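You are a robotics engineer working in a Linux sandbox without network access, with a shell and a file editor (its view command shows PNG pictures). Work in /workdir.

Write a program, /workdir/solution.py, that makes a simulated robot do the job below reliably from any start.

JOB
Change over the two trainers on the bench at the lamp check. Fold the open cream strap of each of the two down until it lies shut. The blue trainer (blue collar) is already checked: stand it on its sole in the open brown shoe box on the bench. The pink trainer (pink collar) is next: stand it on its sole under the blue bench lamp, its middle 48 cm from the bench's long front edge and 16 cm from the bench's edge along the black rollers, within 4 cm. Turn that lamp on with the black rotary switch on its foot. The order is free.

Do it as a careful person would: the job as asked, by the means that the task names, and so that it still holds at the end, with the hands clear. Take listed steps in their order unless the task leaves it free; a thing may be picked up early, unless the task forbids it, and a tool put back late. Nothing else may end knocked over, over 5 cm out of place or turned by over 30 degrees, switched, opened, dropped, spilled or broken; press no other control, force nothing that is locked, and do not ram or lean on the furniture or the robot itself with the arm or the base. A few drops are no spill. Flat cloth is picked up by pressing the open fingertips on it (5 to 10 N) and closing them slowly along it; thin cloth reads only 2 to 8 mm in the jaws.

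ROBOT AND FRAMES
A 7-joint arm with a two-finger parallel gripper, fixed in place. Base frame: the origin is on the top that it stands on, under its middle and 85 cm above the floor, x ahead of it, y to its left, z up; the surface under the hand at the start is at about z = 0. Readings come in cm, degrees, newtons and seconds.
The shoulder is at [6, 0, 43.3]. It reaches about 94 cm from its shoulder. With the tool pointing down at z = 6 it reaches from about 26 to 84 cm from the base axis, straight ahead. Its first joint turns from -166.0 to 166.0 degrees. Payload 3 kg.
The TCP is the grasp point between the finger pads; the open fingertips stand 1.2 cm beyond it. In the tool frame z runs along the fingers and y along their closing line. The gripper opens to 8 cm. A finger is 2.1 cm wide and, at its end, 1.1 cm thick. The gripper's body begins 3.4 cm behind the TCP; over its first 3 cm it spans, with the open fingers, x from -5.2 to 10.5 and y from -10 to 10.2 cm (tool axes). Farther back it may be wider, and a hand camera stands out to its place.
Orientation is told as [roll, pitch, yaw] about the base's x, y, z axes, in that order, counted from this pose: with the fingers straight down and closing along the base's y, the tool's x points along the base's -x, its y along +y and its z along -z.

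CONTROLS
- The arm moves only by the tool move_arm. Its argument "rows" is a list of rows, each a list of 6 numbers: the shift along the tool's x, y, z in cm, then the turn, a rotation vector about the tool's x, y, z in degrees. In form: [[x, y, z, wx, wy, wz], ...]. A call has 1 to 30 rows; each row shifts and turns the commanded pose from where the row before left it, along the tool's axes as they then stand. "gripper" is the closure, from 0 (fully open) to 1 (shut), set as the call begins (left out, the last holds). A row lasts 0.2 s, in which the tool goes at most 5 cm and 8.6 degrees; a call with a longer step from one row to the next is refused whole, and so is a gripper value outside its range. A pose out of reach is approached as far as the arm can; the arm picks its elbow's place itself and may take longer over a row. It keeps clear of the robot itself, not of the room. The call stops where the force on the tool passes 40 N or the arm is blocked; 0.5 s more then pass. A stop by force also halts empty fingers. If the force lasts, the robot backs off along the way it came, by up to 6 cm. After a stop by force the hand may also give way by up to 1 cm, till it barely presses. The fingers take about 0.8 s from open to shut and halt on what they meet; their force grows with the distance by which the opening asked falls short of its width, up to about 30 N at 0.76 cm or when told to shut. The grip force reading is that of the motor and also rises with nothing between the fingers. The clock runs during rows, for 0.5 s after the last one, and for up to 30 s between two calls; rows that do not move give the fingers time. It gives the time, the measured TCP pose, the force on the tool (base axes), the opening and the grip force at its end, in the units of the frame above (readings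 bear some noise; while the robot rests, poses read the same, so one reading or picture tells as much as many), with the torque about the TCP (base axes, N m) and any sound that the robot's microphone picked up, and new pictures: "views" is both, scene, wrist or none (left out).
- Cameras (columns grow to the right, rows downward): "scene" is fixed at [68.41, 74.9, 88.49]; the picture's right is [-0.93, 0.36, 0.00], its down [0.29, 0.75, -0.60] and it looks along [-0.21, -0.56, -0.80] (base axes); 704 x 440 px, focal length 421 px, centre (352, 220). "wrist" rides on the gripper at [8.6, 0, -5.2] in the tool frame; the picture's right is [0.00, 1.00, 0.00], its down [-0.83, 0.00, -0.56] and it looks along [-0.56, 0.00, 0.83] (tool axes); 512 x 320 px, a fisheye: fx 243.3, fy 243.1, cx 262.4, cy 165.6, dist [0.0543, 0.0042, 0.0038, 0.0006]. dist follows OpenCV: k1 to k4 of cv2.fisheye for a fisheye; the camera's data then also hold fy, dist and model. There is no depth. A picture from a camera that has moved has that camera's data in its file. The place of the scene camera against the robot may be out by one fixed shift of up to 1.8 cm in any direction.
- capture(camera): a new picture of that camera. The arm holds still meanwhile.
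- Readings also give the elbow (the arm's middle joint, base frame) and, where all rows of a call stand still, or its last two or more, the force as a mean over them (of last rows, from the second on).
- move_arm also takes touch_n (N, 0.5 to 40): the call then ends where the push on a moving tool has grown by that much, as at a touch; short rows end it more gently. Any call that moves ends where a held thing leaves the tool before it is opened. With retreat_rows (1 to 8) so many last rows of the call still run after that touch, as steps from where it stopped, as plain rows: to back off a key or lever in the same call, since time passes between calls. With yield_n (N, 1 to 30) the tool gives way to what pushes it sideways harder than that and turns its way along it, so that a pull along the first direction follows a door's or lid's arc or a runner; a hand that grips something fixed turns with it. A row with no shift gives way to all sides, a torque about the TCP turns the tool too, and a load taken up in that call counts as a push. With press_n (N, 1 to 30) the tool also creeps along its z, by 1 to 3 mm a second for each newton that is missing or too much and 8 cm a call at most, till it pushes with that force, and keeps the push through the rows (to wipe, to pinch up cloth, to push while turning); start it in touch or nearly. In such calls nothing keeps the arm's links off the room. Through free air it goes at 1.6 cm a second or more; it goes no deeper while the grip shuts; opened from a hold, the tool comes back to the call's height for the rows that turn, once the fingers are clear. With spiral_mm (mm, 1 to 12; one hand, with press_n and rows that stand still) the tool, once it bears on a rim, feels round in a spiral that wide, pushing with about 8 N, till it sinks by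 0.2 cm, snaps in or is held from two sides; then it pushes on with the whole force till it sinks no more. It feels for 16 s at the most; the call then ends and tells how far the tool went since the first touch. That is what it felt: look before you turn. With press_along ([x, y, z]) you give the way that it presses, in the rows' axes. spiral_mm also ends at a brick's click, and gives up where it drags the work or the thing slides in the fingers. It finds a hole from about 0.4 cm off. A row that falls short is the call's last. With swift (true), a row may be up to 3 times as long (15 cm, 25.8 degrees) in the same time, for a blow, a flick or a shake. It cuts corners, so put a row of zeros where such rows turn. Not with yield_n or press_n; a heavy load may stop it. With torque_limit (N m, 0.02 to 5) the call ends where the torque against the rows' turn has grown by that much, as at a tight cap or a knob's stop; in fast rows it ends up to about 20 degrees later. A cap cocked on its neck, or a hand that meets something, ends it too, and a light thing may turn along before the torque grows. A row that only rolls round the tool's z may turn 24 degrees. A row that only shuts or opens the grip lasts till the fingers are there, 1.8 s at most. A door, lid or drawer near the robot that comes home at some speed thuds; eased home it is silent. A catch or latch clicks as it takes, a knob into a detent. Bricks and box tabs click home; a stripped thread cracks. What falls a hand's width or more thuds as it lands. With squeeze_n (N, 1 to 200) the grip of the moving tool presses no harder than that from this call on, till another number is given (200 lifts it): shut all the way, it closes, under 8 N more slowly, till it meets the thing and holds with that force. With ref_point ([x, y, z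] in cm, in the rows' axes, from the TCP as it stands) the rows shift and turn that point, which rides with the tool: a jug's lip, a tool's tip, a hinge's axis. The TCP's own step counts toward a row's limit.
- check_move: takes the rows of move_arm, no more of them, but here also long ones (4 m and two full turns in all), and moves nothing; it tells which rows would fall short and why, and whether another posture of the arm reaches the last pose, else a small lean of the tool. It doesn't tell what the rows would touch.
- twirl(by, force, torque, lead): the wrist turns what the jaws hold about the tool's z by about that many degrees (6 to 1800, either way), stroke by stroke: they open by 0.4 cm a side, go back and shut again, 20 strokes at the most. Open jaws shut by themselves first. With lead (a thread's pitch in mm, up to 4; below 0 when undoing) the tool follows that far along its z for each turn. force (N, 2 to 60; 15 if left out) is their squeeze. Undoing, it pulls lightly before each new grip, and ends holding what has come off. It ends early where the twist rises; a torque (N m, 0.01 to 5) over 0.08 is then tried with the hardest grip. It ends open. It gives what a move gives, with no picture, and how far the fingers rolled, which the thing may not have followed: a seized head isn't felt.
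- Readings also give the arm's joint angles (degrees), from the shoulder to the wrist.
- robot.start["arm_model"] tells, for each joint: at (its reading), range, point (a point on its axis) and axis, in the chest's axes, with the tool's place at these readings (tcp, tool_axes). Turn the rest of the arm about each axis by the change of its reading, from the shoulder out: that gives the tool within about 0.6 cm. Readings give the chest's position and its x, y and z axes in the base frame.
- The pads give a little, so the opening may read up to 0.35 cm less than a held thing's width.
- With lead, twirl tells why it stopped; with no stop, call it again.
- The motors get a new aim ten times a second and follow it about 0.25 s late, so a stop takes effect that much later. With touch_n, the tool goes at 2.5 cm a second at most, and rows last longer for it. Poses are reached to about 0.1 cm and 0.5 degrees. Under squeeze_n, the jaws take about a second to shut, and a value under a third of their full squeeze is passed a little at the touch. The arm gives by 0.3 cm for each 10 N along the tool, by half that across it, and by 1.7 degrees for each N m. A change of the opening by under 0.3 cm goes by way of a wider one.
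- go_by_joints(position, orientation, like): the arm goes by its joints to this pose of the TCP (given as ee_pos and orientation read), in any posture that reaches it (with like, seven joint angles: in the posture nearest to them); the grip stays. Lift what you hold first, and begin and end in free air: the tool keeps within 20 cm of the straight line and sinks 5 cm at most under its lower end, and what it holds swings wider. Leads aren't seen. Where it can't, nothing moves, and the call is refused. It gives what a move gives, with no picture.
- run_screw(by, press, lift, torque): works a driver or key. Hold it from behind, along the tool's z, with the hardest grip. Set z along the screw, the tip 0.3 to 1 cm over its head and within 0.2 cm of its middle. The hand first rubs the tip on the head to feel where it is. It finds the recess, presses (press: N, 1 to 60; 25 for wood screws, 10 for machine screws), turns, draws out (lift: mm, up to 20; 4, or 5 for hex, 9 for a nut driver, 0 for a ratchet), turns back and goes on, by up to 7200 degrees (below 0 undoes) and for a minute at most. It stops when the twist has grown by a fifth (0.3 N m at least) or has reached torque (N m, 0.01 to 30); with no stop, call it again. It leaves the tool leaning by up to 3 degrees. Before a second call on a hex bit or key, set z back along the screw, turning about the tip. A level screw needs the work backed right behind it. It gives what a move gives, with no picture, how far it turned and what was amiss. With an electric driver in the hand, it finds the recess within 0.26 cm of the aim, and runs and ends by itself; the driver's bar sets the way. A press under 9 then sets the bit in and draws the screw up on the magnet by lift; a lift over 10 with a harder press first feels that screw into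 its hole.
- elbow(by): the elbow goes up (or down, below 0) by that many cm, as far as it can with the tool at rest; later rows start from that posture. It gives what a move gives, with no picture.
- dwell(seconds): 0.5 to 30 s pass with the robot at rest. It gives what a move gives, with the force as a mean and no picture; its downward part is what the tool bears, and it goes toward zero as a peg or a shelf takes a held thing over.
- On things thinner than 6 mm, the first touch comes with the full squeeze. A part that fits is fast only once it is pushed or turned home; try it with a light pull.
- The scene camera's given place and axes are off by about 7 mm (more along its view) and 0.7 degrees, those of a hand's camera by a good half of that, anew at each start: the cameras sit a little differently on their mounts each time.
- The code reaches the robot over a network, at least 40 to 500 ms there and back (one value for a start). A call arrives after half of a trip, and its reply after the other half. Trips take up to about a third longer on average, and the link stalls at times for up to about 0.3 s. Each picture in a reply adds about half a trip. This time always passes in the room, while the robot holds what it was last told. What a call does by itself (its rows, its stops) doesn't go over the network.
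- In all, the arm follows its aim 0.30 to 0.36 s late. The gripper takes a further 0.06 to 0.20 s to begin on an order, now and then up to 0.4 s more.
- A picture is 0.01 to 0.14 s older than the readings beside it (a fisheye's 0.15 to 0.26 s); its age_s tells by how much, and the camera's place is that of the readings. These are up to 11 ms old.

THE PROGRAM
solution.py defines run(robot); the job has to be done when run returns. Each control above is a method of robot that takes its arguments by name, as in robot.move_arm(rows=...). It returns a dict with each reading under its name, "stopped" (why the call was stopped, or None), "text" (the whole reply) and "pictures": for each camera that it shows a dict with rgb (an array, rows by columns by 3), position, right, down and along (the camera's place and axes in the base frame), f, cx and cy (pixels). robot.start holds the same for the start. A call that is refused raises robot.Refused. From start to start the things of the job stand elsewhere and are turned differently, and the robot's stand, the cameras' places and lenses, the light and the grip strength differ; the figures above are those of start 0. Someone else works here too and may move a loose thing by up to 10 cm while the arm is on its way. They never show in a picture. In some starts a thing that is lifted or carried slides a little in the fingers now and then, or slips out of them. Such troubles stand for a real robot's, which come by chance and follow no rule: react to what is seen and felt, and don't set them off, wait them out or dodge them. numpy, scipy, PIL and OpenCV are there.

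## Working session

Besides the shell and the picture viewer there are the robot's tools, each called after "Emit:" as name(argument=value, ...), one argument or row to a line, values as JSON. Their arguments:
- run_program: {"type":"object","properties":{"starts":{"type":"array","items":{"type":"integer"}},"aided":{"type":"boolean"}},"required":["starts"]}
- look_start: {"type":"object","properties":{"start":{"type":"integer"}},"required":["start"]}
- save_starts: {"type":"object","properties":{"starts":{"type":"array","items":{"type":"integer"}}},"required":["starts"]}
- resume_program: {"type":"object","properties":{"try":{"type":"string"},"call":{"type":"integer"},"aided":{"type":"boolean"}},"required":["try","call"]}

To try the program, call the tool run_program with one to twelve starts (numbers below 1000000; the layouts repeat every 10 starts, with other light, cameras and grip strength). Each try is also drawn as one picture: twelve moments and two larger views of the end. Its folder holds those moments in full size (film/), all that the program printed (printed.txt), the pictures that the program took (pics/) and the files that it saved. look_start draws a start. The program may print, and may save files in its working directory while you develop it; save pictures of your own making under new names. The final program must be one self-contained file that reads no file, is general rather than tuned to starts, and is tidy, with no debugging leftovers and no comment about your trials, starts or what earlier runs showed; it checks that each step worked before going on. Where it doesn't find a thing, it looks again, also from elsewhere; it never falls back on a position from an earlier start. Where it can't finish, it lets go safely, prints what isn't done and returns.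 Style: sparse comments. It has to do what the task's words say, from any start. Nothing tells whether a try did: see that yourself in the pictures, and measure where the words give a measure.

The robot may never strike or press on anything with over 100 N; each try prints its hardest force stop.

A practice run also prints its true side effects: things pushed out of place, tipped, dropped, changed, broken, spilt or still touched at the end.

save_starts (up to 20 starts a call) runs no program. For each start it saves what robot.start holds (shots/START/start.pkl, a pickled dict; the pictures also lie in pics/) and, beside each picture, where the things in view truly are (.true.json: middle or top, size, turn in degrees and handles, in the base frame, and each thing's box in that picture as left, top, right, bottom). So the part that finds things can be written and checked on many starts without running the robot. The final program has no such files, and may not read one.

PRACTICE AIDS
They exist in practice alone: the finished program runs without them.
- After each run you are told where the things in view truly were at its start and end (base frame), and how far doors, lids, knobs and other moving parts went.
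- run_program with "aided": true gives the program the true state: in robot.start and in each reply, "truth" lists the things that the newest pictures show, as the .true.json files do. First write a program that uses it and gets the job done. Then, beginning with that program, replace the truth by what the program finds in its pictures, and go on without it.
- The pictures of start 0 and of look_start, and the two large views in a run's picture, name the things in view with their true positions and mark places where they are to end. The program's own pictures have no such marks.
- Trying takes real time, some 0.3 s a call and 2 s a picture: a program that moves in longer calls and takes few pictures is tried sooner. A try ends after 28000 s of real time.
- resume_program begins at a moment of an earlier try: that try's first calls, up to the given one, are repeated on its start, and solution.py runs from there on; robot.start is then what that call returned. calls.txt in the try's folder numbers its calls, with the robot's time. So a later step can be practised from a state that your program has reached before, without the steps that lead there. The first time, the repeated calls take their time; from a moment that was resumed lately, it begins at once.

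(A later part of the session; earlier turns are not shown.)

Emit:
run_program(
  starts=[211,312,413,514,615,716,817,918,1019,1110,1224,1332],
)

```text
start 211: the program ran to its end; ended at 388 s after 180 calls; force stops 0; side effects: none; picture: runs/039_start211/film.png
truly, at the start (base frame, cm): hook-and-loop strap middle [33.0, 34.5, 9.6], turned to 110.1 degrees (shut 0.0, open 120.0); left trainer middle [33.4, 27.6, 6.6], turned -172.0 degrees; hook-and-loop strap middle [18.5, 53.5, 9.6], turned to 110.1 degrees (shut 0.0, open 120.0); left trainer middle [15.5, 47.2, 6.6], turned 159.0 degrees; bench UV spot top [36.8, 22.6, 0.0], turned -135.0 degrees; bench lamp switch middle [51.6, 7.8, 4.3], turned to 0.0 degrees (shut 0.0, open 60.0)
truly, at the end (base frame, cm): hook-and-loop strap middle [32.9, 69.3, 9.9], turned to -0.0 degrees (shut 0.0, open 120.0); left trainer middle [33.7, 69.3, 7.1], turned 10.0 degrees; hook-and-loop strap middle [35.1, 25.0, 9.4], turned to -0.0 degrees (shut 0.0, open 120.0); left trainer middle [35.2, 24.3, 6.6], turned -75.0 degrees; bench lamp switch middle [51.6, 7.8, 4.3], turned to 60.0 degrees (shut 0.0, open 60.0); lid middle [56.9, 17.3, 14.4], turned -135.0 degrees; conveyor roller middle [54.1, 30.2, -1.7], turned to 0.0 degrees (shut 0.0, open 360.0); water bottle middle [56.9, 17.3, 7.4], turned -135.0 degrees; conveyor roller middle [57.7, 33.8, -1.7], turned to 0.0 degrees (shut 0.0, open 360.0); shoe box middle [33.6, 69.4, 7.6], turned 22.0 degrees; conveyor roller middle [61.2, 37.4, -1.7], turned to 0.0 degrees (shut 0.0, open 360.0); cement cup middle [38.2, -2.8, 2.5], turned -135.0 degrees; glue syringe middle [24.3, -4.2, 1.1], turned -131.0 degrees; conveyor roller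 middle [64.8, 41.0, -1.7], turned to 0.0 degrees (shut 0.0, open 360.0)
truly, parts that move: hook-and-loop strap turns from 0 (shut) to 120 (open) degrees: 110.1 at the start, 110.1 to 110.1 on the way, 110.1 at the end; hook-and-loop strap turns from 0 (shut) to 120 (open) degrees: 110.1 at the start, 110.1 to 110.1 on the way, 110.1 at the end; bench lamp switch turns from 0 (shut) to 60 (open) degrees: 0 at the start, 0 to 60 on the way, 60 at the end; conveyor roller turns from 0 (shut) to 360 (open) degrees: 0 at the start, 0 to 0 on the way, 0 at the end; conveyor roller turns from 0 (shut) to 360 (open) degrees: 0 at the start, 0 to 0 on the way, 0 at the end; outfeed curtain strip turns from 0 (shut) to 80 (open) degrees: -0 at the start, -0 to -0 on the way, -0 at the end; conveyor roller turns from 0 (shut) to 360 (open) degrees: 0 at the start, 0 to 0 on the way, 0 at the end; conveyor roller turns from 0 (shut) to 360 (open) degrees: 0 at the start, 0 to 0 on the way, 0 at the end
the fingers did not get behind the strap
the pink trainer slipped out of the fingers

start 312: the program ran to its end; ended at 479 s after 196 calls; force stops 0; side effects: none; picture: runs/039_start312/film.png
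truly, at the start (base frame, cm): hook-and-loop strap middle [36.3, 16.4, 9.6], turned to 110.1 degrees (shut 0.0, open 120.0); left trainer middle [34.0, 22.9, 6.6], turned 24.0 degrees; box top [35.1, 72.4, 0.4], turned 41.0 degrees; hook-and-loop strap middle [19.0, 54.4, 9.6], turned to 110.1 degrees (shut 0.0, open 120.0); left trainer middle [15.6, 48.4, 6.6], turned 155.0 degrees; bench lamp switch middle [51.6, 7.8, 4.3], turned to 0.0 degrees (shut 0.0, open 60.0); conveyor speed switch middle [38.9, 58.8, 34.0], turned to 0.0 degrees (shut 0.0, open 60.0); ledge lamp switch middle [38.9, 58.8, 42.5], turned to 60.0 degrees (shut 0.0, open 60.0); lid middle [56.9, 17.3, 14.4], turned -135.0 degrees; conveyor stop button middle [44.0, 63.9, 34.0], slid to -0.0 (shut 0.0, open 0.4); heater switch middle [44.0, 63.9, 42.5], turned to 60.0 degrees (shut 0.0, open 60.0); water bottle middle [56.9, 17.3, 7.4], turned -135.0 degrees; conveyor start button middle [49.1, 69.0, 34.0], slid to -0.0 (shut 0.0, open 0.4); main switch middle [49.1, 69.0, 42.5], turned to 60.0 degrees (shut 0.0, open 60.0); conveyor roller middle [54.1, 30.2, -1.7], turned to 0.0 degrees (shut 0.0, open 360.0); conveyor roller middle [57.7, 33.8, -1.7], turned to 0.0 degrees (shut 0.0, open 360.0)
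truly, at the end (base frame, cm): hook-and-loop strap middle [34.6, 71.9, 9.8], turned to -0.0 degrees (shut 0.0, open 120.0); left trainer middle [35.3, 72.0, 7.0], turned 17.0 degrees; hook-and-loop strap middle [34.2, 24.5, 9.4], turned to 0.0 degrees (shut 0.0, open 120.0); left trainer middle [34.3, 23.8, 6.6], turned -75.0 degrees; bench lamp switch middle [51.6, 7.8, 4.3], turned to 60.0 degrees (shut 0.0, open 60.0); conveyor speed switch middle [38.9, 58.8, 34.0], turned to 0.0 degrees (shut 0.0, open 60.0); ledge lamp switch middle [38.9, 58.8, 42.5], turned to 60.0 degrees (shut 0.0, open 60.0); lid middle [56.9, 17.3, 14.4], turned -135.0 degrees; conveyor stop button middle [44.0, 63.9, 34.0], slid to -0.0 (shut 0.0, open 0.4); conveyor roller middle [54.1, 30.2, -1.7], turned to 0.0 degrees (shut 0.0, open 360.0); water bottle middle [56.9, 17.3, 7.4], turned -135.0 degrees; heater switch middle [44.0, 63.9, 42.5], turned to 60.0 degrees (shut 0.0, open 60.0); conveyor roller middle [57.7, 33.8, -1.7], turned to 0.0 degrees (shut 0.0, open 360.0); conveyor roller middle [61.2, 37.4, -1.7], turned to 0.0 degrees (shut 0.0, open 360.0); conveyor start button middle [49.1, 69.0, 34.0], slid to -0.0 (shut 0.0, open 0.4); cement cup middle [38.2, -2.8, 2.5], turned -135.0 degrees
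truly, parts that move: hook-and-loop strap turns from 0 (shut) to 120 (open) degrees: 110.1 at the start, 110.1 to 110.1 on the way, 110.1 at the end; hook-and-loop strap turns from 0 (shut) to 120 (open) degrees: 110.1 at the start, 110.1 to 110.1 on the way, 110.1 at the end; bench lamp switch turns from 0 (shut) to 60 (open) degrees: 0 at the start, 0 to 60 on the way, 60 at the end; conveyor speed switch turns from 0 (shut) to 60 (open) degrees: 0 at the start, 0 to 0 on the way, 0 at the end; ledge lamp switch turns from 0 (shut) to 60 (open) degrees: 60 at the start, 60 to 60 on the way, 60 at the end; conveyor stop button slides from 0 (shut) to 4 (open) mm: -0 at the start, -0 to -0 on the way, -0 at the end; heater switch turns from 0 (shut) to 60 (open) degrees: 60 at the start, 60 to 60 on the way, 60 at the end; conveyor start button slides from 0 (shut) to 4 (open) mm: -0 at the start, -0 to -0 on the way, -0 at the end

start 413: the program ran to its end; ended at 455 s after 188 calls; force stops 0; side effects: none; picture: runs/039_start413/film.png
truly, at the start (base frame, cm): hook-and-loop strap middle [40.8, -13.1, 9.6], turned to 110.1 degrees (shut 0.0, open 120.0); left trainer middle [43.2, -6.6, 6.6], turned -16.0 degrees; box top [74.5, 26.9, 0.5], turned -56.0 degrees; hook-and-loop strap middle [40.5, 35.0, 9.6], turned to 110.1 degrees (shut 0.0, open 120.0); left trainer middle [39.9, 28.1, 6.6], turned 180.0 degrees; bench UV spot top [42.0, -10.0, 0.0], turned 180.0 degrees; bench lamp switch middle [42.0, -31.0, 4.3], turned to 0.0 degrees (shut 0.0, open 60.0); conveyor speed switch middle [69.1, 14.0, 34.0], turned to 0.0 degrees (shut 0.0, open 60.0); ledge lamp switch middle [69.1, 14.0, 42.5], turned to 60.0 degrees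 (shut 0.0, open 60.0); conveyor stop button middle [76.3, 14.0, 34.0], slid to -0.0 (shut 0.0, open 0.4); lid middle [52.5, -28.0, 14.4], turned 180.0 degrees; heater switch middle [76.3, 14.0, 42.5], turned to 60.0 degrees (shut 0.0, open 60.0); conveyor start button middle [83.5, 14.0, 34.0], slid to -0.0 (shut 0.0, open 0.4); main switch middle [83.5, 14.0, 42.5], turned to 60.0 degrees (shut 0.0, open 60.0); outfeed curtain strip middle [87.6, -17.3, 11.2], turned to -0.0 degrees (shut 0.0, open 80.0); outfeed curtain strip middle [87.6, -6.3, 11.2], turned to -0.0 degrees (shut 0.0, open 80.0)
truly, at the end (base frame, cm): hook-and-loop strap middle [74.5, 27.0, 9.9], turned to -0.0 degrees (shut 0.0, open 120.0); left trainer middle [74.8, 26.3, 7.1], turned -56.0 degrees; hook-and-loop strap middle [42.0, -7.1, 9.4], turned to -0.0 degrees (shut 0.0, open 120.0); left trainer middle [41.5, -7.5, 6.6], turned -135.0 degrees; bench UV spot top [42.0, -10.0, 0.0], turned 180.0 degrees; bench lamp switch middle [42.0, -31.0, 4.3], turned to 59.9 degrees (shut 0.0, open 60.0); conveyor speed switch middle [69.1, 14.0, 34.0], turned to 0.0 degrees (shut 0.0, open 60.0); ledge lamp switch middle [69.1, 14.0, 42.5], turned to 60.0 degrees (shut 0.0, open 60.0); lid middle [52.5, -28.0, 14.4], turned 180.0 degrees; conveyor stop button middle [76.3, 14.0, 34.0], slid to -0.0 (shut 0.0, open 0.4); conveyor roller middle [59.6, -16.9, -1.7], turned to 0.0 degrees (shut 0.0, open 360.0); water bottle middle [52.5, -28.0, 7.4], turned 180.0 degrees; heater switch middle [76.3, 14.0, 42.5], turned to 60.0 degrees (shut 0.0, open 60.0); conveyor roller middle [64.6, -16.9, -1.7], turned to 0.0 degrees (shut 0.0, open 360.0); conveyor roller middle [69.7, -16.9, -1.7], turned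 to 0.0 degrees (shut 0.0, open 360.0); conveyor start button middle [83.5, 14.0, 34.0], slid to -0.0 (shut 0.0, open 0.4)
truly, parts that move: hook-and-loop strap turns from 0 (shut) to 120 (open) degrees: 110.1 at the start, 110.1 to 110.1 on the way, 110.1 at the end; hook-and-loop strap turns from 0 (shut) to 120 (open) degrees: 110.1 at the start, 110.1 to 110.1 on the way, 110.1 at the end; bench lamp switch turns from 0 (shut) to 60 (open) degrees: 0 at the start, 0 to 59.9 on the way, 59.9 at the end; conveyor speed switch turns from 0 (shut) to 60 (open) degrees: 0 at the start, 0 to 0 on the way, 0 at the end; ledge lamp switch turns from 0 (shut) to 60 (open) degrees: 60 at the start, 60 to 60 on the way, 60 at the end; conveyor stop button slides from 0 (shut) to 4 (open) mm: -0 at the start, -0 to -0 on the way, -0 at the end; heater switch turns from 0 (shut) to 60 (open) degrees: 60 at the start, 60 to 60 on the way, 60 at the end; conveyor start button slides from 0 (shut) to 4 (open) mm: -0 at the start, -0 to -0 on the way, -0 at the end
the fingers did not get behind the strap

start 514: the program ran to its end; ended at 487 s after 210 calls; force stops 0; side effects: none; picture: runs/039_start514/film.png
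truly, at the start (base frame, cm): hook-and-loop strap middle [24.9, -31.8, 9.6], turned to 110.1 degrees (shut 0.0, open 120.0); left trainer middle [19.6, -36.3, 6.6], turned 135.0 degrees; box top [67.8, -30.2, 0.4], turned 129.0 degrees; hook-and-loop strap middle [45.3, -17.7, 9.6], turned to 110.1 degrees (shut 0.0, open 120.0); left trainer middle [43.9, -10.9, 6.6], turned 17.0 degrees; bench UV spot top [19.1, -33.2, 0.0], turned 135.0 degrees; bench lamp switch middle [4.3, -48.1, 4.3], turned to 0.0 degrees (shut 0.0, open 60.0); lid middle [13.8, -53.4, 14.4], turned 135.0 degrees; water bottle middle [13.8, -53.4, 7.4], turned 135.0 degrees; conveyor speed switch middle [55.2, -35.4, 34.0], turned to 0.0 degrees (shut 0.0, open 60.0); ledge lamp switch middle [55.2, -35.4, 42.5], turned to 60.0 degrees (shut 0.0, open 60.0); conveyor roller middle [26.6, -50.5, -1.7], turned to 0.0 degrees (shut 0.0, open 360.0); conveyor roller middle [30.2, -54.1, -1.7], turned to 0.0 degrees (shut 0.0, open 360.0); conveyor stop button middle [60.3, -40.5, 34.0], slid to -0.0 (shut 0.0, open 0.4); conveyor roller middle [33.8, -57.7, -1.7], turned to 0.0 degrees (shut 0.0, open 360.0); outfeed curtain strip middle [46.2, -70.6, 11.2], turned to -0.0 degrees (shut 0.0, open 80.0)
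truly, at the end (base frame, cm): hook-and-loop strap middle [67.4, -30.7, 9.8], turned to -0.0 degrees (shut 0.0, open 120.0); left trainer middle [67.7, -31.4, 7.0], turned -62.0 degrees; hook-and-loop strap middle [21.1, -31.7, 9.4], turned to -0.0 degrees (shut 0.0, open 120.0); left trainer middle [20.5, -31.4, 6.6], turned 165.0 degrees; bench lamp switch middle [4.3, -48.1, 4.3], turned to 59.9 degrees (shut 0.0, open 60.0); conveyor speed switch middle [55.2, -35.4, 34.0], turned to 0.0 degrees (shut 0.0, open 60.0); ledge lamp switch middle [55.2, -35.4, 42.5], turned to 60.0 degrees (shut 0.0, open 60.0); lid middle [13.8, -53.4, 14.4], turned 135.0 degrees; conveyor stop button middle [60.3, -40.5, 34.0], slid to -0.0 (shut 0.0, open 0.4); conveyor roller middle [26.6, -50.5, -1.7], turned to 0.0 degrees (shut 0.0, open 360.0); water bottle middle [13.8, -53.4, 7.4], turned 135.0 degrees; heater switch middle [60.3, -40.5, 42.5], turned to 60.0 degrees (shut 0.0, open 60.0); conveyor roller middle [30.2, -54.1, -1.7], turned to 0.0 degrees (shut 0.0, open 360.0); conveyor roller middle [33.8, -57.7, -1.7], turned to 0.0 degrees (shut 0.0, open 360.0); conveyor start button middle [65.4, -45.6, 34.0], slid to -0.0 (shut 0.0, open 0.4); cement cup middle [-6.4, -34.6, 2.5], turned 135.0 degrees
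truly, parts that move: hook-and-loop strap turns from 0 (shut) to 120 (open) degrees: 110.1 at the start, 110.1 to 110.1 on the way, 110.1 at the end; hook-and-loop strap turns from 0 (shut) to 120 (open) degrees: 110.1 at the start, 110.1 to 110.1 on the way, 110.1 at the end; bench lamp switch turns from 0 (shut) to 60 (open) degrees: 0 at the start, 0 to 59.9 on the way, 59.9 at the end; conveyor speed switch turns from 0 (shut) to 60 (open) degrees: 0 at the start, 0 to 0 on the way, 0 at the end; ledge lamp switch turns from 0 (shut) to 60 (open) degrees: 60 at the start, 60 to 60 on the way, 60 at the end; conveyor roller turns from 0 (shut) to 360 (open) degrees: 0 at the start, 0 to 0 on the way, 0 at the end; conveyor roller turns from 0 (shut) to 360 (open) degrees: 0 at the start, 0 to 0 on the way, 0 at the end; conveyor stop button slides from 0 (shut) to 4 (open) mm: -0 at the start, -0 to -0 on the way, -0 at the end
no grasp suits the blue trainer
no grasp suits the blue trainer
no grasp suits the blue trainer
no grasp suits the blue trainer
the arm found no clear way

start 615: the program ran to its end; ended at 363 s after 158 calls; force stops 0; side effects: none; picture: runs/039_start615/film.png
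truly, at the start (base frame, cm): hook-and-loop strap middle [21.1, 30.6, 9.6], turned to 110.1 degrees (shut 0.0, open 120.0); left trainer middle [28.0, 29.9, 6.6], turned -91.0 degrees; box top [32.4, 75.7, 0.4], turned -127.0 degrees; hook-and-loop strap middle [5.1, 45.9, 9.6], turned to 110.1 degrees (shut 0.0, open 120.0); left trainer middle [11.2, 49.2, 6.6], turned -58.0 degrees; bench UV spot top [36.8, 22.6, 0.0], turned -135.0 degrees; bench lamp switch middle [51.6, 7.8, 4.3], turned to 0.0 degrees (shut 0.0, open 60.0); conveyor speed switch middle [38.9, 58.8, 34.0], turned to 0.0 degrees (shut 0.0, open 60.0); ledge lamp switch middle [38.9, 58.8, 42.5], turned to 60.0 degrees (shut 0.0, open 60.0); conveyor stop button middle [44.0, 63.9, 34.0], slid to -0.0 (shut 0.0, open 0.4); heater switch middle [44.0, 63.9, 42.5], turned to 60.0 degrees (shut 0.0, open 60.0); conveyor start button middle [49.1, 69.0, 34.0], slid to -0.0 (shut 0.0, open 0.4); main switch middle [49.1, 69.0, 42.5], turned to 60.0 degrees (shut 0.0, open 60.0); shoe box middle [32.4, 75.7, 7.5], turned -127.0 degrees
truly, at the end (base frame, cm): hook-and-loop strap middle [32.4, 75.7, 9.8], turned to -0.0 degrees (shut 0.0, open 120.0); left trainer middle [32.9, 76.2, 7.0], turned 52.0 degrees; hook-and-loop strap middle [34.7, 24.6, 9.4], turned to -0.0 degrees (shut 0.0, open 120.0); left trainer middle [34.6, 23.9, 6.6], turned -90.0 degrees; bench lamp switch middle [51.6, 7.8, 4.3], turned to 60.0 degrees (shut 0.0, open 60.0); conveyor speed switch middle [38.9, 58.8, 34.0], turned to 0.0 degrees (shut 0.0, open 60.0); ledge lamp switch middle [38.9, 58.8, 42.5], turned to 60.0 degrees (shut 0.0, open 60.0); lid middle [56.9, 17.3, 14.4], turned -135.0 degrees; conveyor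 stop button middle [44.0, 63.9, 34.0], slid to -0.0 (shut 0.0, open 0.4); conveyor roller middle [54.1, 30.2, -1.7], turned to 0.0 degrees (shut 0.0, open 360.0); water bottle middle [56.9, 17.3, 7.4], turned -135.0 degrees; heater switch middle [44.0, 63.9, 42.5], turned to 60.0 degrees (shut 0.0, open 60.0); conveyor roller middle [57.7, 33.8, -1.7], turned to 0.0 degrees (shut 0.0, open 360.0); conveyor roller middle [61.2, 37.4, -1.7], turned to 0.0 degrees (shut 0.0, open 360.0); conveyor start button middle [49.1, 69.0, 34.0], slid to -0.0 (shut 0.0, open 0.4); cement cup middle [38.2, -2.8, 2.5], turned -135.0 degrees
truly, parts that move: hook-and-loop strap turns from 0 (shut) to 120 (open) degrees: 110.1 at the start, 110.1 to 110.1 on the way, 110.1 at the end; hook-and-loop strap turns from 0 (shut) to 120 (open) degrees: 110.1 at the start, 110.1 to 110.1 on the way, 110.1 at the end; bench lamp switch turns from 0 (shut) to 60 (open) degrees: 0 at the start, 0 to 60 on the way, 60 at the end; conveyor speed switch turns from 0 (shut) to 60 (open) degrees: 0 at the start, 0 to 0 on the way, 0 at the end; ledge lamp switch turns from 0 (shut) to 60 (open) degrees: 60 at the start, 60 to 60 on the way, 60 at the end; conveyor stop button slides from 0 (shut) to 4 (open) mm: -0 at the start, -0 to -0 on the way, -0 at the end; heater switch turns from 0 (shut) to 60 (open) degrees: 60 at the start, 60 to 60 on the way, 60 at the end; conveyor start button slides from 0 (shut) to 4 (open) mm: -0 at the start, -0 to -0 on the way, -0 at the end
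the lamp did not come on

start 716: the program ran to its end; ended at 284 s after 134 calls; force stops 0; side effects: none; picture: runs/039_start716/film.png
truly, at the start (base frame, cm): hook-and-loop strap middle [23.2, 27.2, 9.6], turned to 110.1 degrees (shut 0.0, open 120.0); left trainer middle [30.1, 27.0, 6.6], turned -87.0 degrees; box top [33.8, 69.0, 0.5], turned 113.0 degrees; hook-and-loop strap middle [10.4, 40.2, 9.6], turned to 110.1 degrees (shut 0.0, open 120.0); left trainer middle [10.4, 47.1, 6.6], turned 4.0 degrees; bench lamp switch middle [51.6, 7.8, 4.3], turned to 0.0 degrees (shut 0.0, open 60.0); conveyor speed switch middle [38.9, 58.8, 34.0], turned to 0.0 degrees (shut 0.0, open 60.0); ledge lamp switch middle [38.9, 58.8, 42.5], turned to 60.0 degrees (shut 0.0, open 60.0); conveyor stop button middle [44.0, 63.9, 34.0], slid to -0.0 (shut 0.0, open 0.4); heater switch middle [44.0, 63.9, 42.5], turned to 60.0 degrees (shut 0.0, open 60.0); conveyor start button middle [49.1, 69.0, 34.0], slid to -0.0 (shut 0.0, open 0.4); main switch middle [49.1, 69.0, 42.5], turned to 60.0 degrees (shut 0.0, open 60.0); shoe box middle [33.8, 69.1, 7.6], turned 113.0 degrees
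truly, at the end (base frame, cm): hook-and-loop strap middle [33.5, 69.3, 9.9], turned to -0.0 degrees (shut 0.0, open 120.0); left trainer middle [33.6, 68.6, 7.1], turned -66.0 degrees; hook-and-loop strap middle [34.8, 24.7, 9.4], turned to -0.0 degrees (shut 0.0, open 120.0); left trainer middle [34.7, 24.0, 6.6], turned -90.0 degrees; bench lamp switch middle [51.6, 7.8, 4.3], turned to 60.0 degrees (shut 0.0, open 60.0); conveyor speed switch middle [38.9, 58.8, 34.0], turned to 0.0 degrees (shut 0.0, open 60.0); ledge lamp switch middle [38.9, 58.8, 42.5], turned to 60.0 degrees (shut 0.0, open 60.0); lid middle [56.9, 17.3, 14.4], turned -135.0 degrees; conveyor stop button middle [44.0, 63.9, 34.0], slid to -0.0 (shut 0.0, open 0.4); conveyor roller middle [54.1, 30.2, -1.7], turned to 0.0 degrees (shut 0.0, open 360.0); water bottle middle [56.9, 17.3, 7.4], turned -135.0 degrees; heater switch middle [44.0, 63.9, 42.5], turned to 60.0 degrees (shut 0.0, open 60.0); conveyor roller middle [57.7, 33.8, -1.7], turned to 0.0 degrees (shut 0.0, open 360.0); shoe box middle [33.8, 69.1, 7.6], turned 113.0 degrees; conveyor roller middle [61.2, 37.3, -1.7], turned to 0.0 degrees (shut 0.0, open 360.0); conveyor start button middle [49.1, 69.0, 34.0], slid to -0.0 (shut 0.0, open 0.4)
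truly, parts that move: hook-and-loop strap turns from 0 (shut) to 120 (open) degrees: 110.1 at the start, 110.1 to 110.1 on the way, 110.1 at the end; hook-and-loop strap turns from 0 (shut) to 120 (open) degrees: 110.1 at the start, -0 to 110.1 on the way, -0 at the end; bench lamp switch turns from 0 (shut) to 60 (open) degrees: 0 at the start, 0 to 60 on the way, 60 at the end; conveyor speed switch turns from 0 (shut) to 60 (open) degrees: 0 at the start, 0 to 0 on the way, 0 at the end; ledge lamp switch turns from 0 (shut) to 60 (open) degrees: 60 at the start, 60 to 60 on the way, 60 at the end; conveyor stop button slides from 0 (shut) to 4 (open) mm: -0 at the start, -0 to -0 on the way, -0 at the end; heater switch turns from 0 (shut) to 60 (open) degrees: 60 at the start, 60 to 60 on the way, 60 at the end; conveyor start button slides from 0 (shut) to 4 (open) mm: -0 at the start, -0 to -0 on the way, -0 at the end

start 817: the program ran to its end; ended at 323 s after 143 calls; force stops 0; side effects: none; picture: runs/039_start817/film.png
truly, at the start (base frame, cm): hook-and-loop strap middle [34.1, 35.8, 9.6], turned to 110.1 degrees (shut 0.0, open 120.0); left trainer middle [35.0, 29.0, 6.6], turned -168.0 degrees; box top [31.7, 74.0, 0.4], turned -121.0 degrees; hook-and-loop strap middle [14.5, 38.1, 9.6], turned to 110.1 degrees (shut 0.0, open 120.0); left trainer middle [11.8, 44.4, 6.6], turned 28.0 degrees; bench UV spot top [36.8, 22.6, 0.0], turned -135.0 degrees; bench lamp switch middle [51.6, 7.8, 4.3], turned to 0.0 degrees (shut 0.0, open 60.0); lid middle [56.9, 17.3, 14.4], turned -135.0 degrees; water bottle middle [56.9, 17.3, 7.4], turned -135.0 degrees; outfeed curtain strip middle [81.9, 42.0, 11.2], turned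 to -0.0 degrees (shut 0.0, open 80.0); outfeed curtain strip middle [74.2, 49.8, 11.2], turned to -0.0 degrees (shut 0.0, open 80.0); conveyor roller middle [57.7, 33.8, -1.7], turned to 0.0 degrees (shut 0.0, open 360.0); conveyor roller middle [54.1, 30.2, -1.7], turned to 0.0 degrees (shut 0.0, open 360.0); conveyor roller middle [61.2, 37.4, -1.7], turned to 0.0 degrees (shut 0.0, open 360.0); scrap tin middle [66.5, 7.8, 3.0], turned -135.0 degrees; outfeed curtain strip middle [89.7, 34.2, 11.2], turned to -0.0 degrees (shut 0.0, open 80.0)
truly, at the end (base frame, cm): hook-and-loop strap middle [31.5, 74.3, 9.8], turned to -0.0 degrees (shut 0.0, open 120.0); left trainer middle [31.0, 73.9, 7.0], turned -133.0 degrees; hook-and-loop strap middle [34.8, 24.7, 9.4], turned to -0.0 degrees (shut 0.0, open 120.0); left trainer middle [34.8, 24.0, 6.6], turned -75.0 degrees; bench lamp switch middle [51.6, 7.8, 4.3], turned to 60.0 degrees (shut 0.0, open 60.0); conveyor speed switch middle [38.9, 58.8, 34.0], turned to 0.0 degrees (shut 0.0, open 60.0); ledge lamp switch middle [38.9, 58.8, 42.5], turned to 60.0 degrees (shut 0.0, open 60.0); lid middle [56.9, 17.3, 14.4], turned -135.0 degrees; conveyor stop button middle [44.0, 63.9, 34.0], slid to -0.0 (shut 0.0, open 0.4); conveyor roller middle [54.1, 30.2, -1.7], turned to 0.0 degrees (shut 0.0, open 360.0); water bottle middle [56.9, 17.3, 7.4], turned -135.0 degrees; heater switch middle [44.0, 63.9, 42.5], turned to 60.0 degrees (shut 0.0, open 60.0); conveyor roller middle [57.7, 33.8, -1.7], turned to 0.0 degrees (shut 0.0, open 360.0); conveyor roller middle [61.2, 37.4, -1.7], turned to 0.0 degrees (shut 0.0, open 360.0); conveyor start button middle [49.1, 69.0, 34.0], slid to -0.0 (shut 0.0, open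 0.4); cement cup middle [38.2, -2.8, 2.5], turned -135.0 degrees
truly, parts that move: hook-and-loop strap turns from 0 (shut) to 120 (open) degrees: 110.1 at the start, 110.1 to 110.1 on the way, 110.1 at the end; hook-and-loop strap turns from 0 (shut) to 120 (open) degrees: 110.1 at the start, 110.1 to 110.1 on the way, 110.1 at the end; bench lamp switch turns from 0 (shut) to 60 (open) degrees: 0 at the start, 0 to 60 on the way, 60 at the end; outfeed curtain strip turns from 0 (shut) to 80 (open) degrees: -0 at the start, -0 to -0 on the way, -0 at the end; outfeed curtain strip turns from 0 (shut) to 80 (open) degrees: -0 at the start, -0 to -0 on the way, -0 at the end; conveyor roller turns from 0 (shut) to 360 (open) degrees: 0 at the start, 0 to 0 on the way, 0 at the end; conveyor roller turns from 0 (shut) to 360 (open) degrees: 0 at the start, 0 to 0 on the way, 0 at the end; conveyor roller turns from 0 (shut) to 360 (open) degrees: 0 at the start, 0 to 0 on the way, 0 at the end

start 918: the program ran to its end; ended at 674 s after 275 calls; force stops 1, the hardest at 67 N; side effects: none; picture: runs/039_start918/film.png
truly, at the start (base frame, cm): hook-and-loop strap middle [26.9, 43.6, 9.6], turned to 110.1 degrees (shut 0.0, open 120.0); left trainer middle [32.3, 39.4, 6.6], turned -123.0 degrees; box top [33.9, 72.1, 0.4], turned -135.0 degrees; hook-and-loop strap middle [11.4, 54.3, 9.6], turned to 110.1 degrees (shut 0.0, open 120.0); left trainer middle [16.0, 59.4, 6.6], turned -37.0 degrees; bench UV spot top [40.3, 26.2, 0.0], turned -135.0 degrees; bench lamp switch middle [55.1, 11.3, 4.3], turned to 0.0 degrees (shut 0.0, open 60.0); conveyor speed switch middle [42.5, 62.3, 34.0], turned to 0.0 degrees (shut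 0.0, open 60.0); ledge lamp switch middle [42.5, 62.3, 42.5], turned to 60.0 degrees (shut 0.0, open 60.0); conveyor stop button middle [47.6, 67.4, 34.0], slid to -0.0 (shut 0.0, open 0.4); heater switch middle [47.6, 67.4, 42.5], turned to 60.0 degrees (shut 0.0, open 60.0); shoe box middle [33.9, 72.1, 7.5], turned -135.0 degrees
truly, at the end (base frame, cm): hook-and-loop strap middle [33.7, 72.0, 9.8], turned to -0.0 degrees (shut 0.0, open 120.0); left trainer middle [34.2, 72.4, 7.0], turned 45.0 degrees; hook-and-loop strap middle [37.7, 28.4, 9.4], turned to -0.0 degrees (shut 0.0, open 120.0); left trainer middle [37.8, 27.7, 6.6], turned -75.0 degrees; bench lamp switch middle [55.1, 11.3, 4.3], turned to 60.0 degrees (shut 0.0, open 60.0); conveyor speed switch middle [42.5, 62.3, 34.0], turned to 0.0 degrees (shut 0.0, open 60.0); ledge lamp switch middle [42.5, 62.3, 42.5], turned to 60.0 degrees (shut 0.0, open 60.0); lid middle [60.5, 20.9, 14.4], turned -135.0 degrees; conveyor stop button middle [47.6, 67.4, 34.0], slid to -0.0 (shut 0.0, open 0.4); conveyor roller middle [57.6, 33.7, -1.7], turned to 0.0 degrees (shut 0.0, open 360.0); water bottle middle [60.5, 20.9, 7.4], turned -135.0 degrees; heater switch middle [47.6, 67.4, 42.5], turned to 60.0 degrees (shut 0.0, open 60.0); conveyor roller middle [61.2, 37.3, -1.7], turned to 0.0 degrees (shut 0.0, open 360.0); shoe box middle [34.4, 72.6, 7.5], turned -135.0 degrees; conveyor start button middle [52.7, 72.5, 34.0], slid to -0.0 (shut 0.0, open 0.4); conveyor roller middle [64.8, 40.9, -1.7], turned to 0.0 degrees (shut 0.0, open 360.0)
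truly, parts that move: hook-and-loop strap turns from 0 (shut) to 120 (open) degrees: 110.1 at the start, 110.1 to 110.1 on the way, 110.1 at the end; hook-and-loop strap turns from 0 (shut) to 120 (open) degrees: 110.1 at the start, 110.1 to 110.1 on the way, 110.1 at the end; bench lamp switch turns from 0 (shut) to 60 (open) degrees: 0 at the start, 0 to 60 on the way, 60 at the end; conveyor speed switch turns from 0 (shut) to 60 (open) degrees: 0 at the start, 0 to 0 on the way, 0 at the end; ledge lamp switch turns from 0 (shut) to 60 (open) degrees: 60 at the start, 60 to 60 on the way, 60 at the end; conveyor stop button slides from 0 (shut) to 4 (open) mm: -0 at the start, -0 to -0 on the way, -0 at the end; heater switch turns from 0 (shut) to 60 (open) degrees: 60 at the start, 60 to 60 on the way, 60 at the end; conveyor start button slides from 0 (shut) to 4 (open) mm: -0 at the start, -0 to -0 on the way, -0 at the end
the fingers did not get behind the strap
the blue trainer slipped out of the fingers
the blue trainer slipped out of the fingers
the pink trainer slipped out of the fingers

start 1019: the program ran to its end; ended at 346 s after 157 calls; force stops 0; side effects: none; picture: runs/039_start1019/film.png
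truly, at the start (base frame, cm): hook-and-loop strap middle [38.6, 33.8, 9.6], turned to 110.1 degrees (shut 0.0, open 120.0); left trainer middle [32.5, 30.6, 6.6], turned 122.0 degrees; box top [33.9, 69.5, 0.5], turned -92.0 degrees; hook-and-loop strap middle [6.5, 58.2, 9.6], turned to 110.1 degrees (shut 0.0, open 120.0); left trainer middle [6.1, 51.3, 6.6], turned -178.0 degrees; bench UV spot top [36.8, 22.6, 0.0], turned -135.0 degrees; bench lamp switch middle [51.6, 7.8, 4.3], turned to 0.0 degrees (shut 0.0, open 60.0); lid middle [56.9, 17.3, 14.4], turned -135.0 degrees; conveyor speed switch middle [38.9, 58.8, 34.0], turned to 0.0 degrees (shut 0.0, open 60.0); ledge lamp switch middle [38.9, 58.8, 42.5], turned to 60.0 degrees (shut 0.0, open 60.0); conveyor stop button middle [44.0, 63.9, 34.0], slid to -0.0 (shut 0.0, open 0.4); heater switch middle [44.0, 63.9, 42.5], turned to 60.0 degrees (shut 0.0, open 60.0); water bottle middle [56.9, 17.3, 7.4], turned -135.0 degrees; conveyor start button middle [49.1, 69.0, 34.0], slid to -0.0 (shut 0.0, open 0.4); main switch middle [49.1, 69.0, 42.5], turned to 60.0 degrees (shut 0.0, open 60.0); conveyor roller middle [54.1, 30.2, -1.7], turned to 0.0 degrees (shut 0.0, open 360.0)
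truly, at the end (base frame, cm): hook-and-loop strap middle [32.9, 68.4, 9.9], turned to -0.0 degrees (shut 0.0, open 120.0); left trainer middle [32.9, 69.1, 7.1], turned 101.0 degrees; hook-and-loop strap middle [34.9, 24.6, 9.4], turned to -0.0 degrees (shut 0.0, open 120.0); left trainer middle [35.0, 23.9, 6.6], turned -74.0 degrees; bench lamp switch middle [51.6, 7.8, 4.3], turned to 59.9 degrees (shut 0.0, open 60.0); conveyor speed switch middle [38.9, 58.8, 34.0], turned to 0.0 degrees (shut 0.0, open 60.0); ledge lamp switch middle [38.9, 58.8, 42.5], turned to 60.0 degrees (shut 0.0, open 60.0); lid middle [56.9, 17.3, 14.4], turned -135.0 degrees; conveyor stop button middle [44.0, 63.9, 34.0], slid to -0.0 (shut 0.0, open 0.4); conveyor roller middle [54.1, 30.2, -1.7], turned to 0.0 degrees (shut 0.0, open 360.0); water bottle middle [56.9, 17.3, 7.4], turned -135.0 degrees; heater switch middle [44.0, 63.9, 42.5], turned to 60.0 degrees (shut 0.0, open 60.0); conveyor roller middle [57.7, 33.8, -1.7], turned to 0.0 degrees (shut 0.0, open 360.0); conveyor roller middle [61.2, 37.4, -1.7], turned to 0.0 degrees (shut 0.0, open 360.0); conveyor start button middle [49.1, 69.0, 34.0], slid to -0.0 (shut 0.0, open 0.4); shoe box middle [33.9, 69.6, 7.6], turned -92.0 degrees
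truly, parts that move: hook-and-loop strap turns from 0 (shut) to 120 (open) degrees: 110.1 at the start, 110.1 to 110.1 on the way, 110.1 at the end; hook-and-loop strap turns from 0 (shut) to 120 (open) degrees: 110.1 at the start, 110.1 to 110.1 on the way, 110.1 at the end; bench lamp switch turns from 0 (shut) to 60 (open) degrees: 0 at the start, 0 to 59.9 on the way, 59.9 at the end; conveyor speed switch turns from 0 (shut) to 60 (open) degrees: 0 at the start, 0 to 0 on the way, 0 at the end; ledge lamp switch turns from 0 (shut) to 60 (open) degrees: 60 at the start, 60 to 60 on the way, 60 at the end; conveyor stop button slides from 0 (shut) to 4 (open) mm: -0 at the start, -0 to -0 on the way, -0 at the end; heater switch turns from 0 (shut) to 60 (open) degrees: 60 at the start, 60 to 60 on the way, 60 at the end; conveyor start button slides from 0 (shut) to 4 (open) mm: -0 at the start, -0 to -0 on the way, -0 at the end
the strap of the blue trainer did not shut

start 1110: the program ran to its end; ended at 351 s after 165 calls; force stops 0; side effects: none; picture: runs/039_start1110/film.png
truly, at the start (base frame, cm): hook-and-loop strap middle [46.8, 3.5, 9.6], turned to 110.1 degrees (shut 0.0, open 120.0); left trainer middle [47.3, -3.4, 6.6], turned -172.0 degrees; box top [76.8, 31.6, 0.4], turned 177.0 degrees; hook-and-loop strap middle [41.1, 31.3, 9.6], turned to 110.1 degrees (shut 0.0, open 120.0); left trainer middle [45.2, 25.7, 6.6], turned -139.0 degrees; bench lamp switch middle [42.0, -31.0, 4.3], turned to 0.0 degrees (shut 0.0, open 60.0); conveyor speed switch middle [69.1, 14.0, 34.0], turned to 0.0 degrees (shut 0.0, open 60.0); ledge lamp switch middle [69.1, 14.0, 42.5], turned to 60.0 degrees (shut 0.0,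 open 60.0); conveyor stop button middle [76.3, 14.0, 34.0], slid to -0.0 (shut 0.0, open 0.4); heater switch middle [76.3, 14.0, 42.5], turned to 60.0 degrees (shut 0.0, open 60.0); conveyor start button middle [83.5, 14.0, 34.0], slid to -0.0 (shut 0.0, open 0.4); main switch middle [83.5, 14.0, 42.5], turned to 60.0 degrees (shut 0.0, open 60.0); shoe box middle [76.8, 31.6, 7.5], turned 177.0 degrees; outfeed curtain strip middle [87.7, 4.7, 11.2], turned to -0.0 degrees (shut 0.0, open 80.0)
truly, at the end (base frame, cm): hook-and-loop strap middle [78.2, 31.6, 9.8], turned to -0.0 degrees (shut 0.0, open 120.0); left trainer middle [78.9, 31.4, 7.0], turned -4.0 degrees; hook-and-loop strap middle [42.6, -7.1, 9.4], turned to -0.0 degrees (shut 0.0, open 120.0); left trainer middle [42.0, -7.5, 6.6], turned -135.0 degrees; bench lamp switch middle [42.0, -31.0, 4.3], turned to 60.0 degrees (shut 0.0, open 60.0); conveyor speed switch middle [69.1, 14.0, 34.0], turned to 0.0 degrees (shut 0.0, open 60.0); ledge lamp switch middle [69.1, 14.0, 42.5], turned to 60.0 degrees (shut 0.0, open 60.0); lid middle [52.5, -28.0, 14.4], turned 180.0 degrees; conveyor stop button middle [76.3, 14.0, 34.0], slid to -0.0 (shut 0.0, open 0.4); conveyor roller middle [59.6, -16.9, -1.7], turned to 0.0 degrees (shut 0.0, open 360.0); water bottle middle [52.5, -28.0, 7.4], turned 180.0 degrees; heater switch middle [76.3, 14.0, 42.5], turned to 60.0 degrees (shut 0.0, open 60.0); conveyor roller middle [64.6, -16.9, -1.7], turned to 0.0 degrees (shut 0.0, open 360.0); conveyor start button middle [83.5, 14.0, 34.0], slid to -0.0 (shut 0.0, open 0.4); conveyor roller middle [69.7, -16.9, -1.7], turned to 0.0 degrees (shut 0.0, open 360.0); main switch middle [83.5, 14.0, 42.5],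 turned to 60.0 degrees (shut 0.0, open 60.0)
truly, parts that move: hook-and-loop strap turns from 0 (shut) to 120 (open) degrees: 110.1 at the start, 110.1 to 110.1 on the way, 110.1 at the end; hook-and-loop strap turns from 0 (shut) to 120 (open) degrees: 110.1 at the start, 110.1 to 110.1 on the way, 110.1 at the end; bench lamp switch turns from 0 (shut) to 60 (open) degrees: 0 at the start, 0 to 60 on the way, 60 at the end; conveyor speed switch turns from 0 (shut) to 60 (open) degrees: 0 at the start, 0 to 0 on the way, 0 at the end; ledge lamp switch turns from 0 (shut) to 60 (open) degrees: 60 at the start, 60 to 60 on the way, 60 at the end; conveyor stop button slides from 0 (shut) to 4 (open) mm: -0 at the start, -0 to -0 on the way, -0 at the end; heater switch turns from 0 (shut) to 60 (open) degrees: 60 at the start, 60 to 60 on the way, 60 at the end; conveyor start button slides from 0 (shut) to 4 (open) mm: -0 at the start, -0 to -0 on the way, -0 at the end
the fingers did not get behind the strap
the pink trainer was not where it had been

start 1224: the program ran to its end; ended at 532 s after 216 calls; force stops 0; side effects: none; picture: runs/039_start1224/film.png
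truly, at the start (base frame, cm): hook-and-loop strap middle [24.9, -31.8, 9.6], turned to 110.1 degrees (shut 0.0, open 120.0); left trainer middle [19.6, -36.3, 6.6], turned 135.0 degrees; box top [67.8, -30.2, 0.4], turned 129.0 degrees; hook-and-loop strap middle [45.3, -17.7, 9.6], turned to 110.1 degrees (shut 0.0, open 120.0); left trainer middle [43.9, -10.9, 6.6], turned 17.0 degrees; bench UV spot top [19.1, -33.2, 0.0], turned 135.0 degrees; bench lamp switch middle [4.3, -48.1, 4.3], turned to 0.0 degrees (shut 0.0, open 60.0); ledge lamp switch middle [55.2, -35.4, 42.5], turned to 60.0 degrees (shut 0.0, open 60.0); shoe box middle [67.8, -30.2, 7.5], turned 129.0 degrees; heater switch middle [60.3, -40.5, 42.5], turned to 60.0 degrees (shut 0.0, open 60.0); conveyor start button middle [65.4, -45.6, 34.0], slid to -0.0 (shut 0.0, open 0.4)
truly, at the end (base frame, cm): hook-and-loop strap middle [67.5, -31.4, 9.8], turned to -0.0 degrees (shut 0.0, open 120.0); left trainer middle [67.0, -30.8, 7.0], turned 141.0 degrees; hook-and-loop strap middle [21.3, -31.7, 9.4], turned to -0.0 degrees (shut 0.0, open 120.0); left trainer middle [20.6, -31.6, 6.6], turned -180.0 degrees; bench lamp switch middle [4.3, -48.1, 4.3], turned to 59.9 degrees (shut 0.0, open 60.0); conveyor speed switch middle [55.2, -35.4, 34.0], turned to 0.0 degrees (shut 0.0, open 60.0); ledge lamp switch middle [55.2, -35.4, 42.5], turned to 60.0 degrees (shut 0.0, open 60.0); lid middle [13.8, -53.4, 14.4], turned 135.0 degrees; conveyor stop button middle [60.3, -40.5, 34.0], slid to -0.0 (shut 0.0, open 0.4); conveyor roller middle [26.6, -50.5, -1.7], turned to 0.0 degrees (shut 0.0, open 360.0); water bottle middle [13.8, -53.4, 7.4], turned 135.0 degrees; heater switch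 middle [60.3, -40.5, 42.5], turned to 60.0 degrees (shut 0.0, open 60.0); conveyor roller middle [30.2, -54.1, -1.7], turned to 0.0 degrees (shut 0.0, open 360.0); conveyor roller middle [33.8, -57.7, -1.7], turned to 0.0 degrees (shut 0.0, open 360.0); conveyor start button middle [65.4, -45.6, 34.0], slid to -0.0 (shut 0.0, open 0.4); shoe box middle [67.7, -30.1, 7.5], turned 129.0 degrees
truly, parts that move: hook-and-loop strap turns from 0 (shut) to 120 (open) degrees: 110.1 at the start, 110.1 to 110.1 on the way, 110.1 at the end; hook-and-loop strap turns from 0 (shut) to 120 (open) degrees: 110.1 at the start, 110.1 to 110.1 on the way, 110.1 at the end; bench lamp switch turns from 0 (shut) to 60 (open) degrees: 0 at the start, 0 to 59.9 on the way, 59.9 at the end; ledge lamp switch turns from 0 (shut) to 60 (open) degrees: 60 at the start, 60 to 60 on the way, 60 at the end; heater switch turns from 0 (shut) to 60 (open) degrees: 60 at the start, 60 to 60 on the way, 60 at the end; conveyor start button slides from 0 (shut) to 4 (open) mm: -0 at the start, -0 to -0 on the way, -0 at the end; main switch turns from 0 (shut) to 60 (open) degrees: 60 at the start, 60 to 60 on the way, 60 at the end; conveyor speed switch turns from 0 (shut) to 60 (open) degrees: 0 at the start, 0 to 0 on the way, 0 at the end
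no grasp suits the blue trainer
no grasp suits the blue trainer
no grasp suits the blue trainer

start 1332: the program ran to its end; ended at 372 s after 172 calls; force stops 0; side effects: none; picture: runs/039_start1332/film.png
truly, at the start (base frame, cm): hook-and-loop strap middle [36.3, 16.4, 9.6], turned to 110.1 degrees (shut 0.0, open 120.0); left trainer middle [34.0, 22.9, 6.6], turned 24.0 degrees; hook-and-loop strap middle [19.0, 54.4, 9.6], turned to 110.1 degrees (shut 0.0, open 120.0); left trainer middle [15.6, 48.4, 6.6], turned 155.0 degrees; bench lamp switch middle [51.6, 7.8, 4.3], turned to 0.0 degrees (shut 0.0, open 60.0); conveyor speed switch middle [38.9, 58.8, 34.0], turned to 0.0 degrees (shut 0.0, open 60.0); conveyor stop button middle [44.0, 63.9, 34.0], slid to -0.0 (shut 0.0, open 0.4); heater switch middle [44.0, 63.9, 42.5], turned to 60.0 degrees (shut 0.0, open 60.0)
truly, at the end (base frame, cm): hook-and-loop strap middle [34.5, 71.9, 9.8], turned to -0.0 degrees (shut 0.0, open 120.0); left trainer middle [35.2, 72.0, 7.0], turned 17.0 degrees; hook-and-loop strap middle [35.2, 24.5, 9.4], turned to -0.0 degrees (shut 0.0, open 120.0); left trainer middle [35.1, 23.8, 6.6], turned -91.0 degrees; bench lamp switch middle [51.6, 7.8, 4.3], turned to 60.0 degrees (shut 0.0, open 60.0); conveyor speed switch middle [38.9, 58.8, 34.0], turned to 0.0 degrees (shut 0.0, open 60.0); ledge lamp switch middle [38.9, 58.8, 42.5], turned to 60.0 degrees (shut 0.0, open 60.0); lid middle [56.9, 17.3, 14.4], turned -135.0 degrees; conveyor stop button middle [44.0, 63.9, 34.0], slid to -0.0 (shut 0.0, open 0.4); conveyor roller middle [54.1, 30.2, -1.7], turned to 0.0 degrees (shut 0.0, open 360.0); water bottle middle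 [56.9, 17.3, 7.4], turned -135.0 degrees; heater switch middle [44.0, 63.9, 42.5], turned to 60.0 degrees (shut 0.0, open 60.0); conveyor roller middle [57.7, 33.8, -1.7], turned to 0.0 degrees (shut 0.0, open 360.0); conveyor roller middle [61.2, 37.3, -1.7], turned to 0.0 degrees (shut 0.0, open 360.0); conveyor start button middle [49.1, 69.0, 34.0], slid to -0.0 (shut 0.0, open 0.4); cement cup middle [38.2, -2.8, 2.5], turned -135.0 degrees
truly, parts that move: hook-and-loop strap turns from 0 (shut) to 120 (open) degrees: 110.1 at the start, 110.1 to 110.1 on the way, 110.1 at the end; hook-and-loop strap turns from 0 (shut) to 120 (open) degrees: 110.1 at the start, 110.1 to 110.1 on the way, 110.1 at the end; bench lamp switch turns from 0 (shut) to 60 (open) degrees: 0 at the start, 0 to 60 on the way, 60 at the end; conveyor speed switch turns from 0 (shut) to 60 (open) degrees: 0 at the start, 0 to 0 on the way, 0 at the end; conveyor stop button slides from 0 (shut) to 4 (open) mm: -0 at the start, -0 to -0 on the way, -0 at the end; heater switch turns from 0 (shut) to 60 (open) degrees: 60 at the start, 60 to 60 on the way, 60 at the end; conveyor start button slides from 0 (shut) to 4 (open) mm: -0 at the start, -0 to -0 on the way, -0 at the end; main switch turns from 0 (shut) to 60 (open) degrees: 60 at the start, 60 to 60 on the way, 60 at the end
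the blue trainer slid in the fingers
the blue trainer slipped out of the fingers
```

```bash
cd /workdir && head -5 runs/039_start918/calls.txt | cut -c1-250; grep -n -i "limit\|blocked" runs/039_start918/calls.txt | cut -c1-300; awk '{print}' runs/039_start918/calls.txt | cut -c1-110 | sed -n '20,75p'
```

```text
1 0.2 s capture
2 0.9 s capture
3 8.8 s go_by_joints
4 9.2 s capture
5 9.8 s capture
20 41.4 s move_arm
21 45.0 s move_arm
22 45.4 s capture
23 46.0 s capture
24 49.1 s move_arm
25 51.4 s move_arm
26 53.5 s move_arm
27 55.8 s move_arm
28 58.0 s move_arm
29 60.2 s move_arm
30 62.4 s move_arm
31 64.8 s move_arm
32 66.8 s move_arm
33 67.3 s capture
34 67.9 s capture
35 72.8 s go_by_joints
36 75.2 s go_by_joints
37 77.1 s go_by_joints
38 77.5 s capture
39 78.1 s capture
40 97.2 s go_by_joints
41 99.2 s go_by_joints
42 101.2 s go_by_joints
43 103.2 s go_by_joints
44 103.5 s capture
45 104.2 s capture
46 106.7 s move_arm
47 109.9 s move_arm
48 111.5 s move_arm
49 113.4 s move_arm
50 113.7 s capture
51 114.4 s capture
52 116.8 s go_by_joints
53 118.8 s move_arm
54 119.2 s capture
55 119.8 s capture
56 127.2 s go_by_joints
57 129.2 s go_by_joints
58 131.2 s go_by_joints
59 133.2 s go_by_joints
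60 135.1 s go_by_joints
61 135.4 s capture
62 136.1 s capture
63 162.9 s go_by_joints
64 165.0 s go_by_joints
65 167.0 s go_by_joints
66 167.4 s capture
67 168.1 s capture
68 171.6 s move_arm
69 176.0 s move_arm
70 178.1 s move_arm
71 179.9 s move_arm
72 180.2 s capture
73 180.9 s capture
74 184.4 s go_by_joints
75 186.6 s go_by_joints
```

View /workdir/runs/039_start918/film.png

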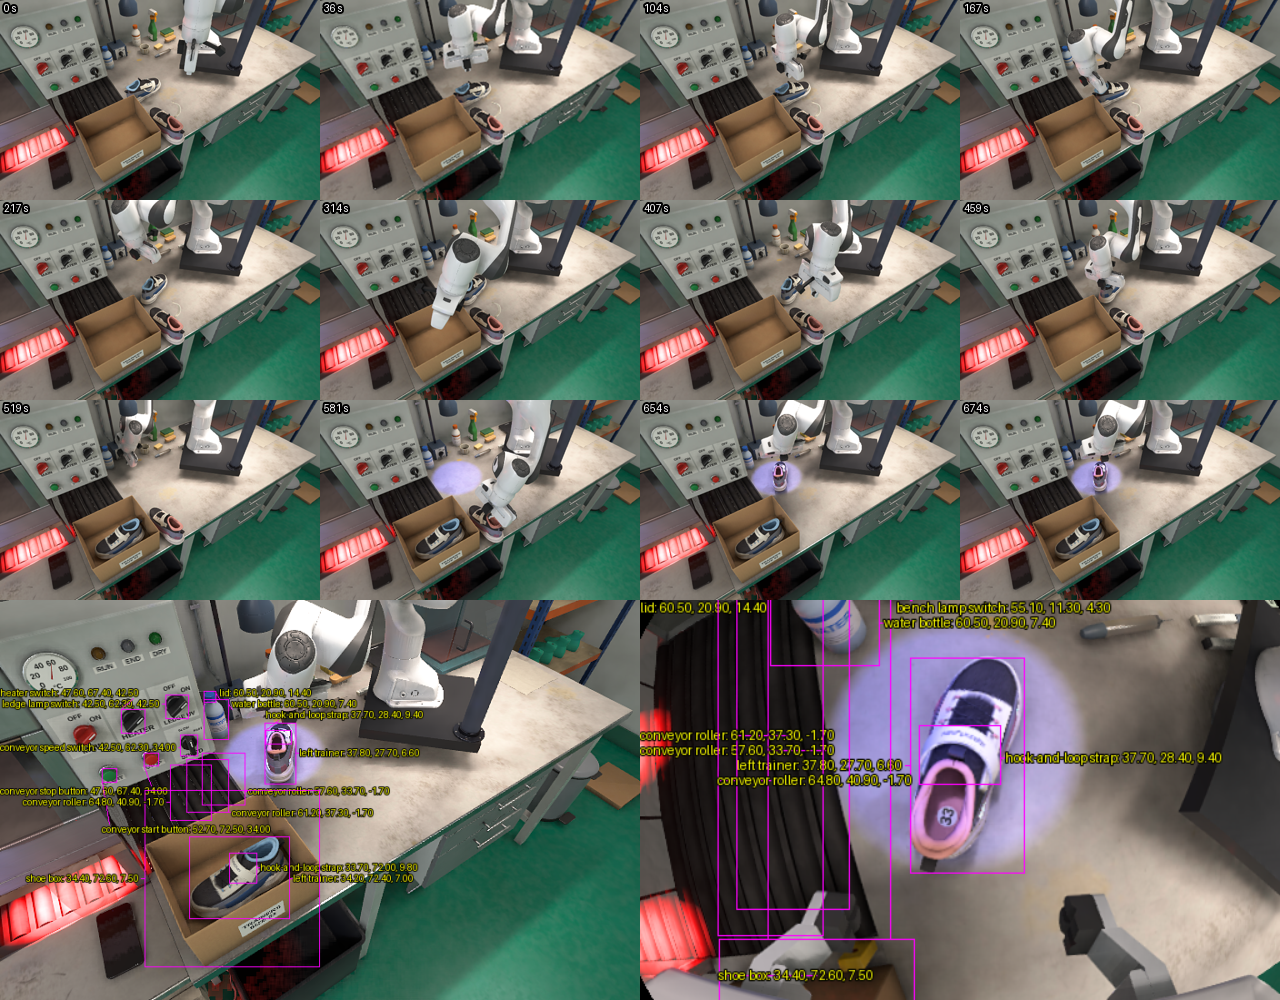

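```bash
cd /workdir && dev/build dev/spy.py
```

```text
(no output)
```

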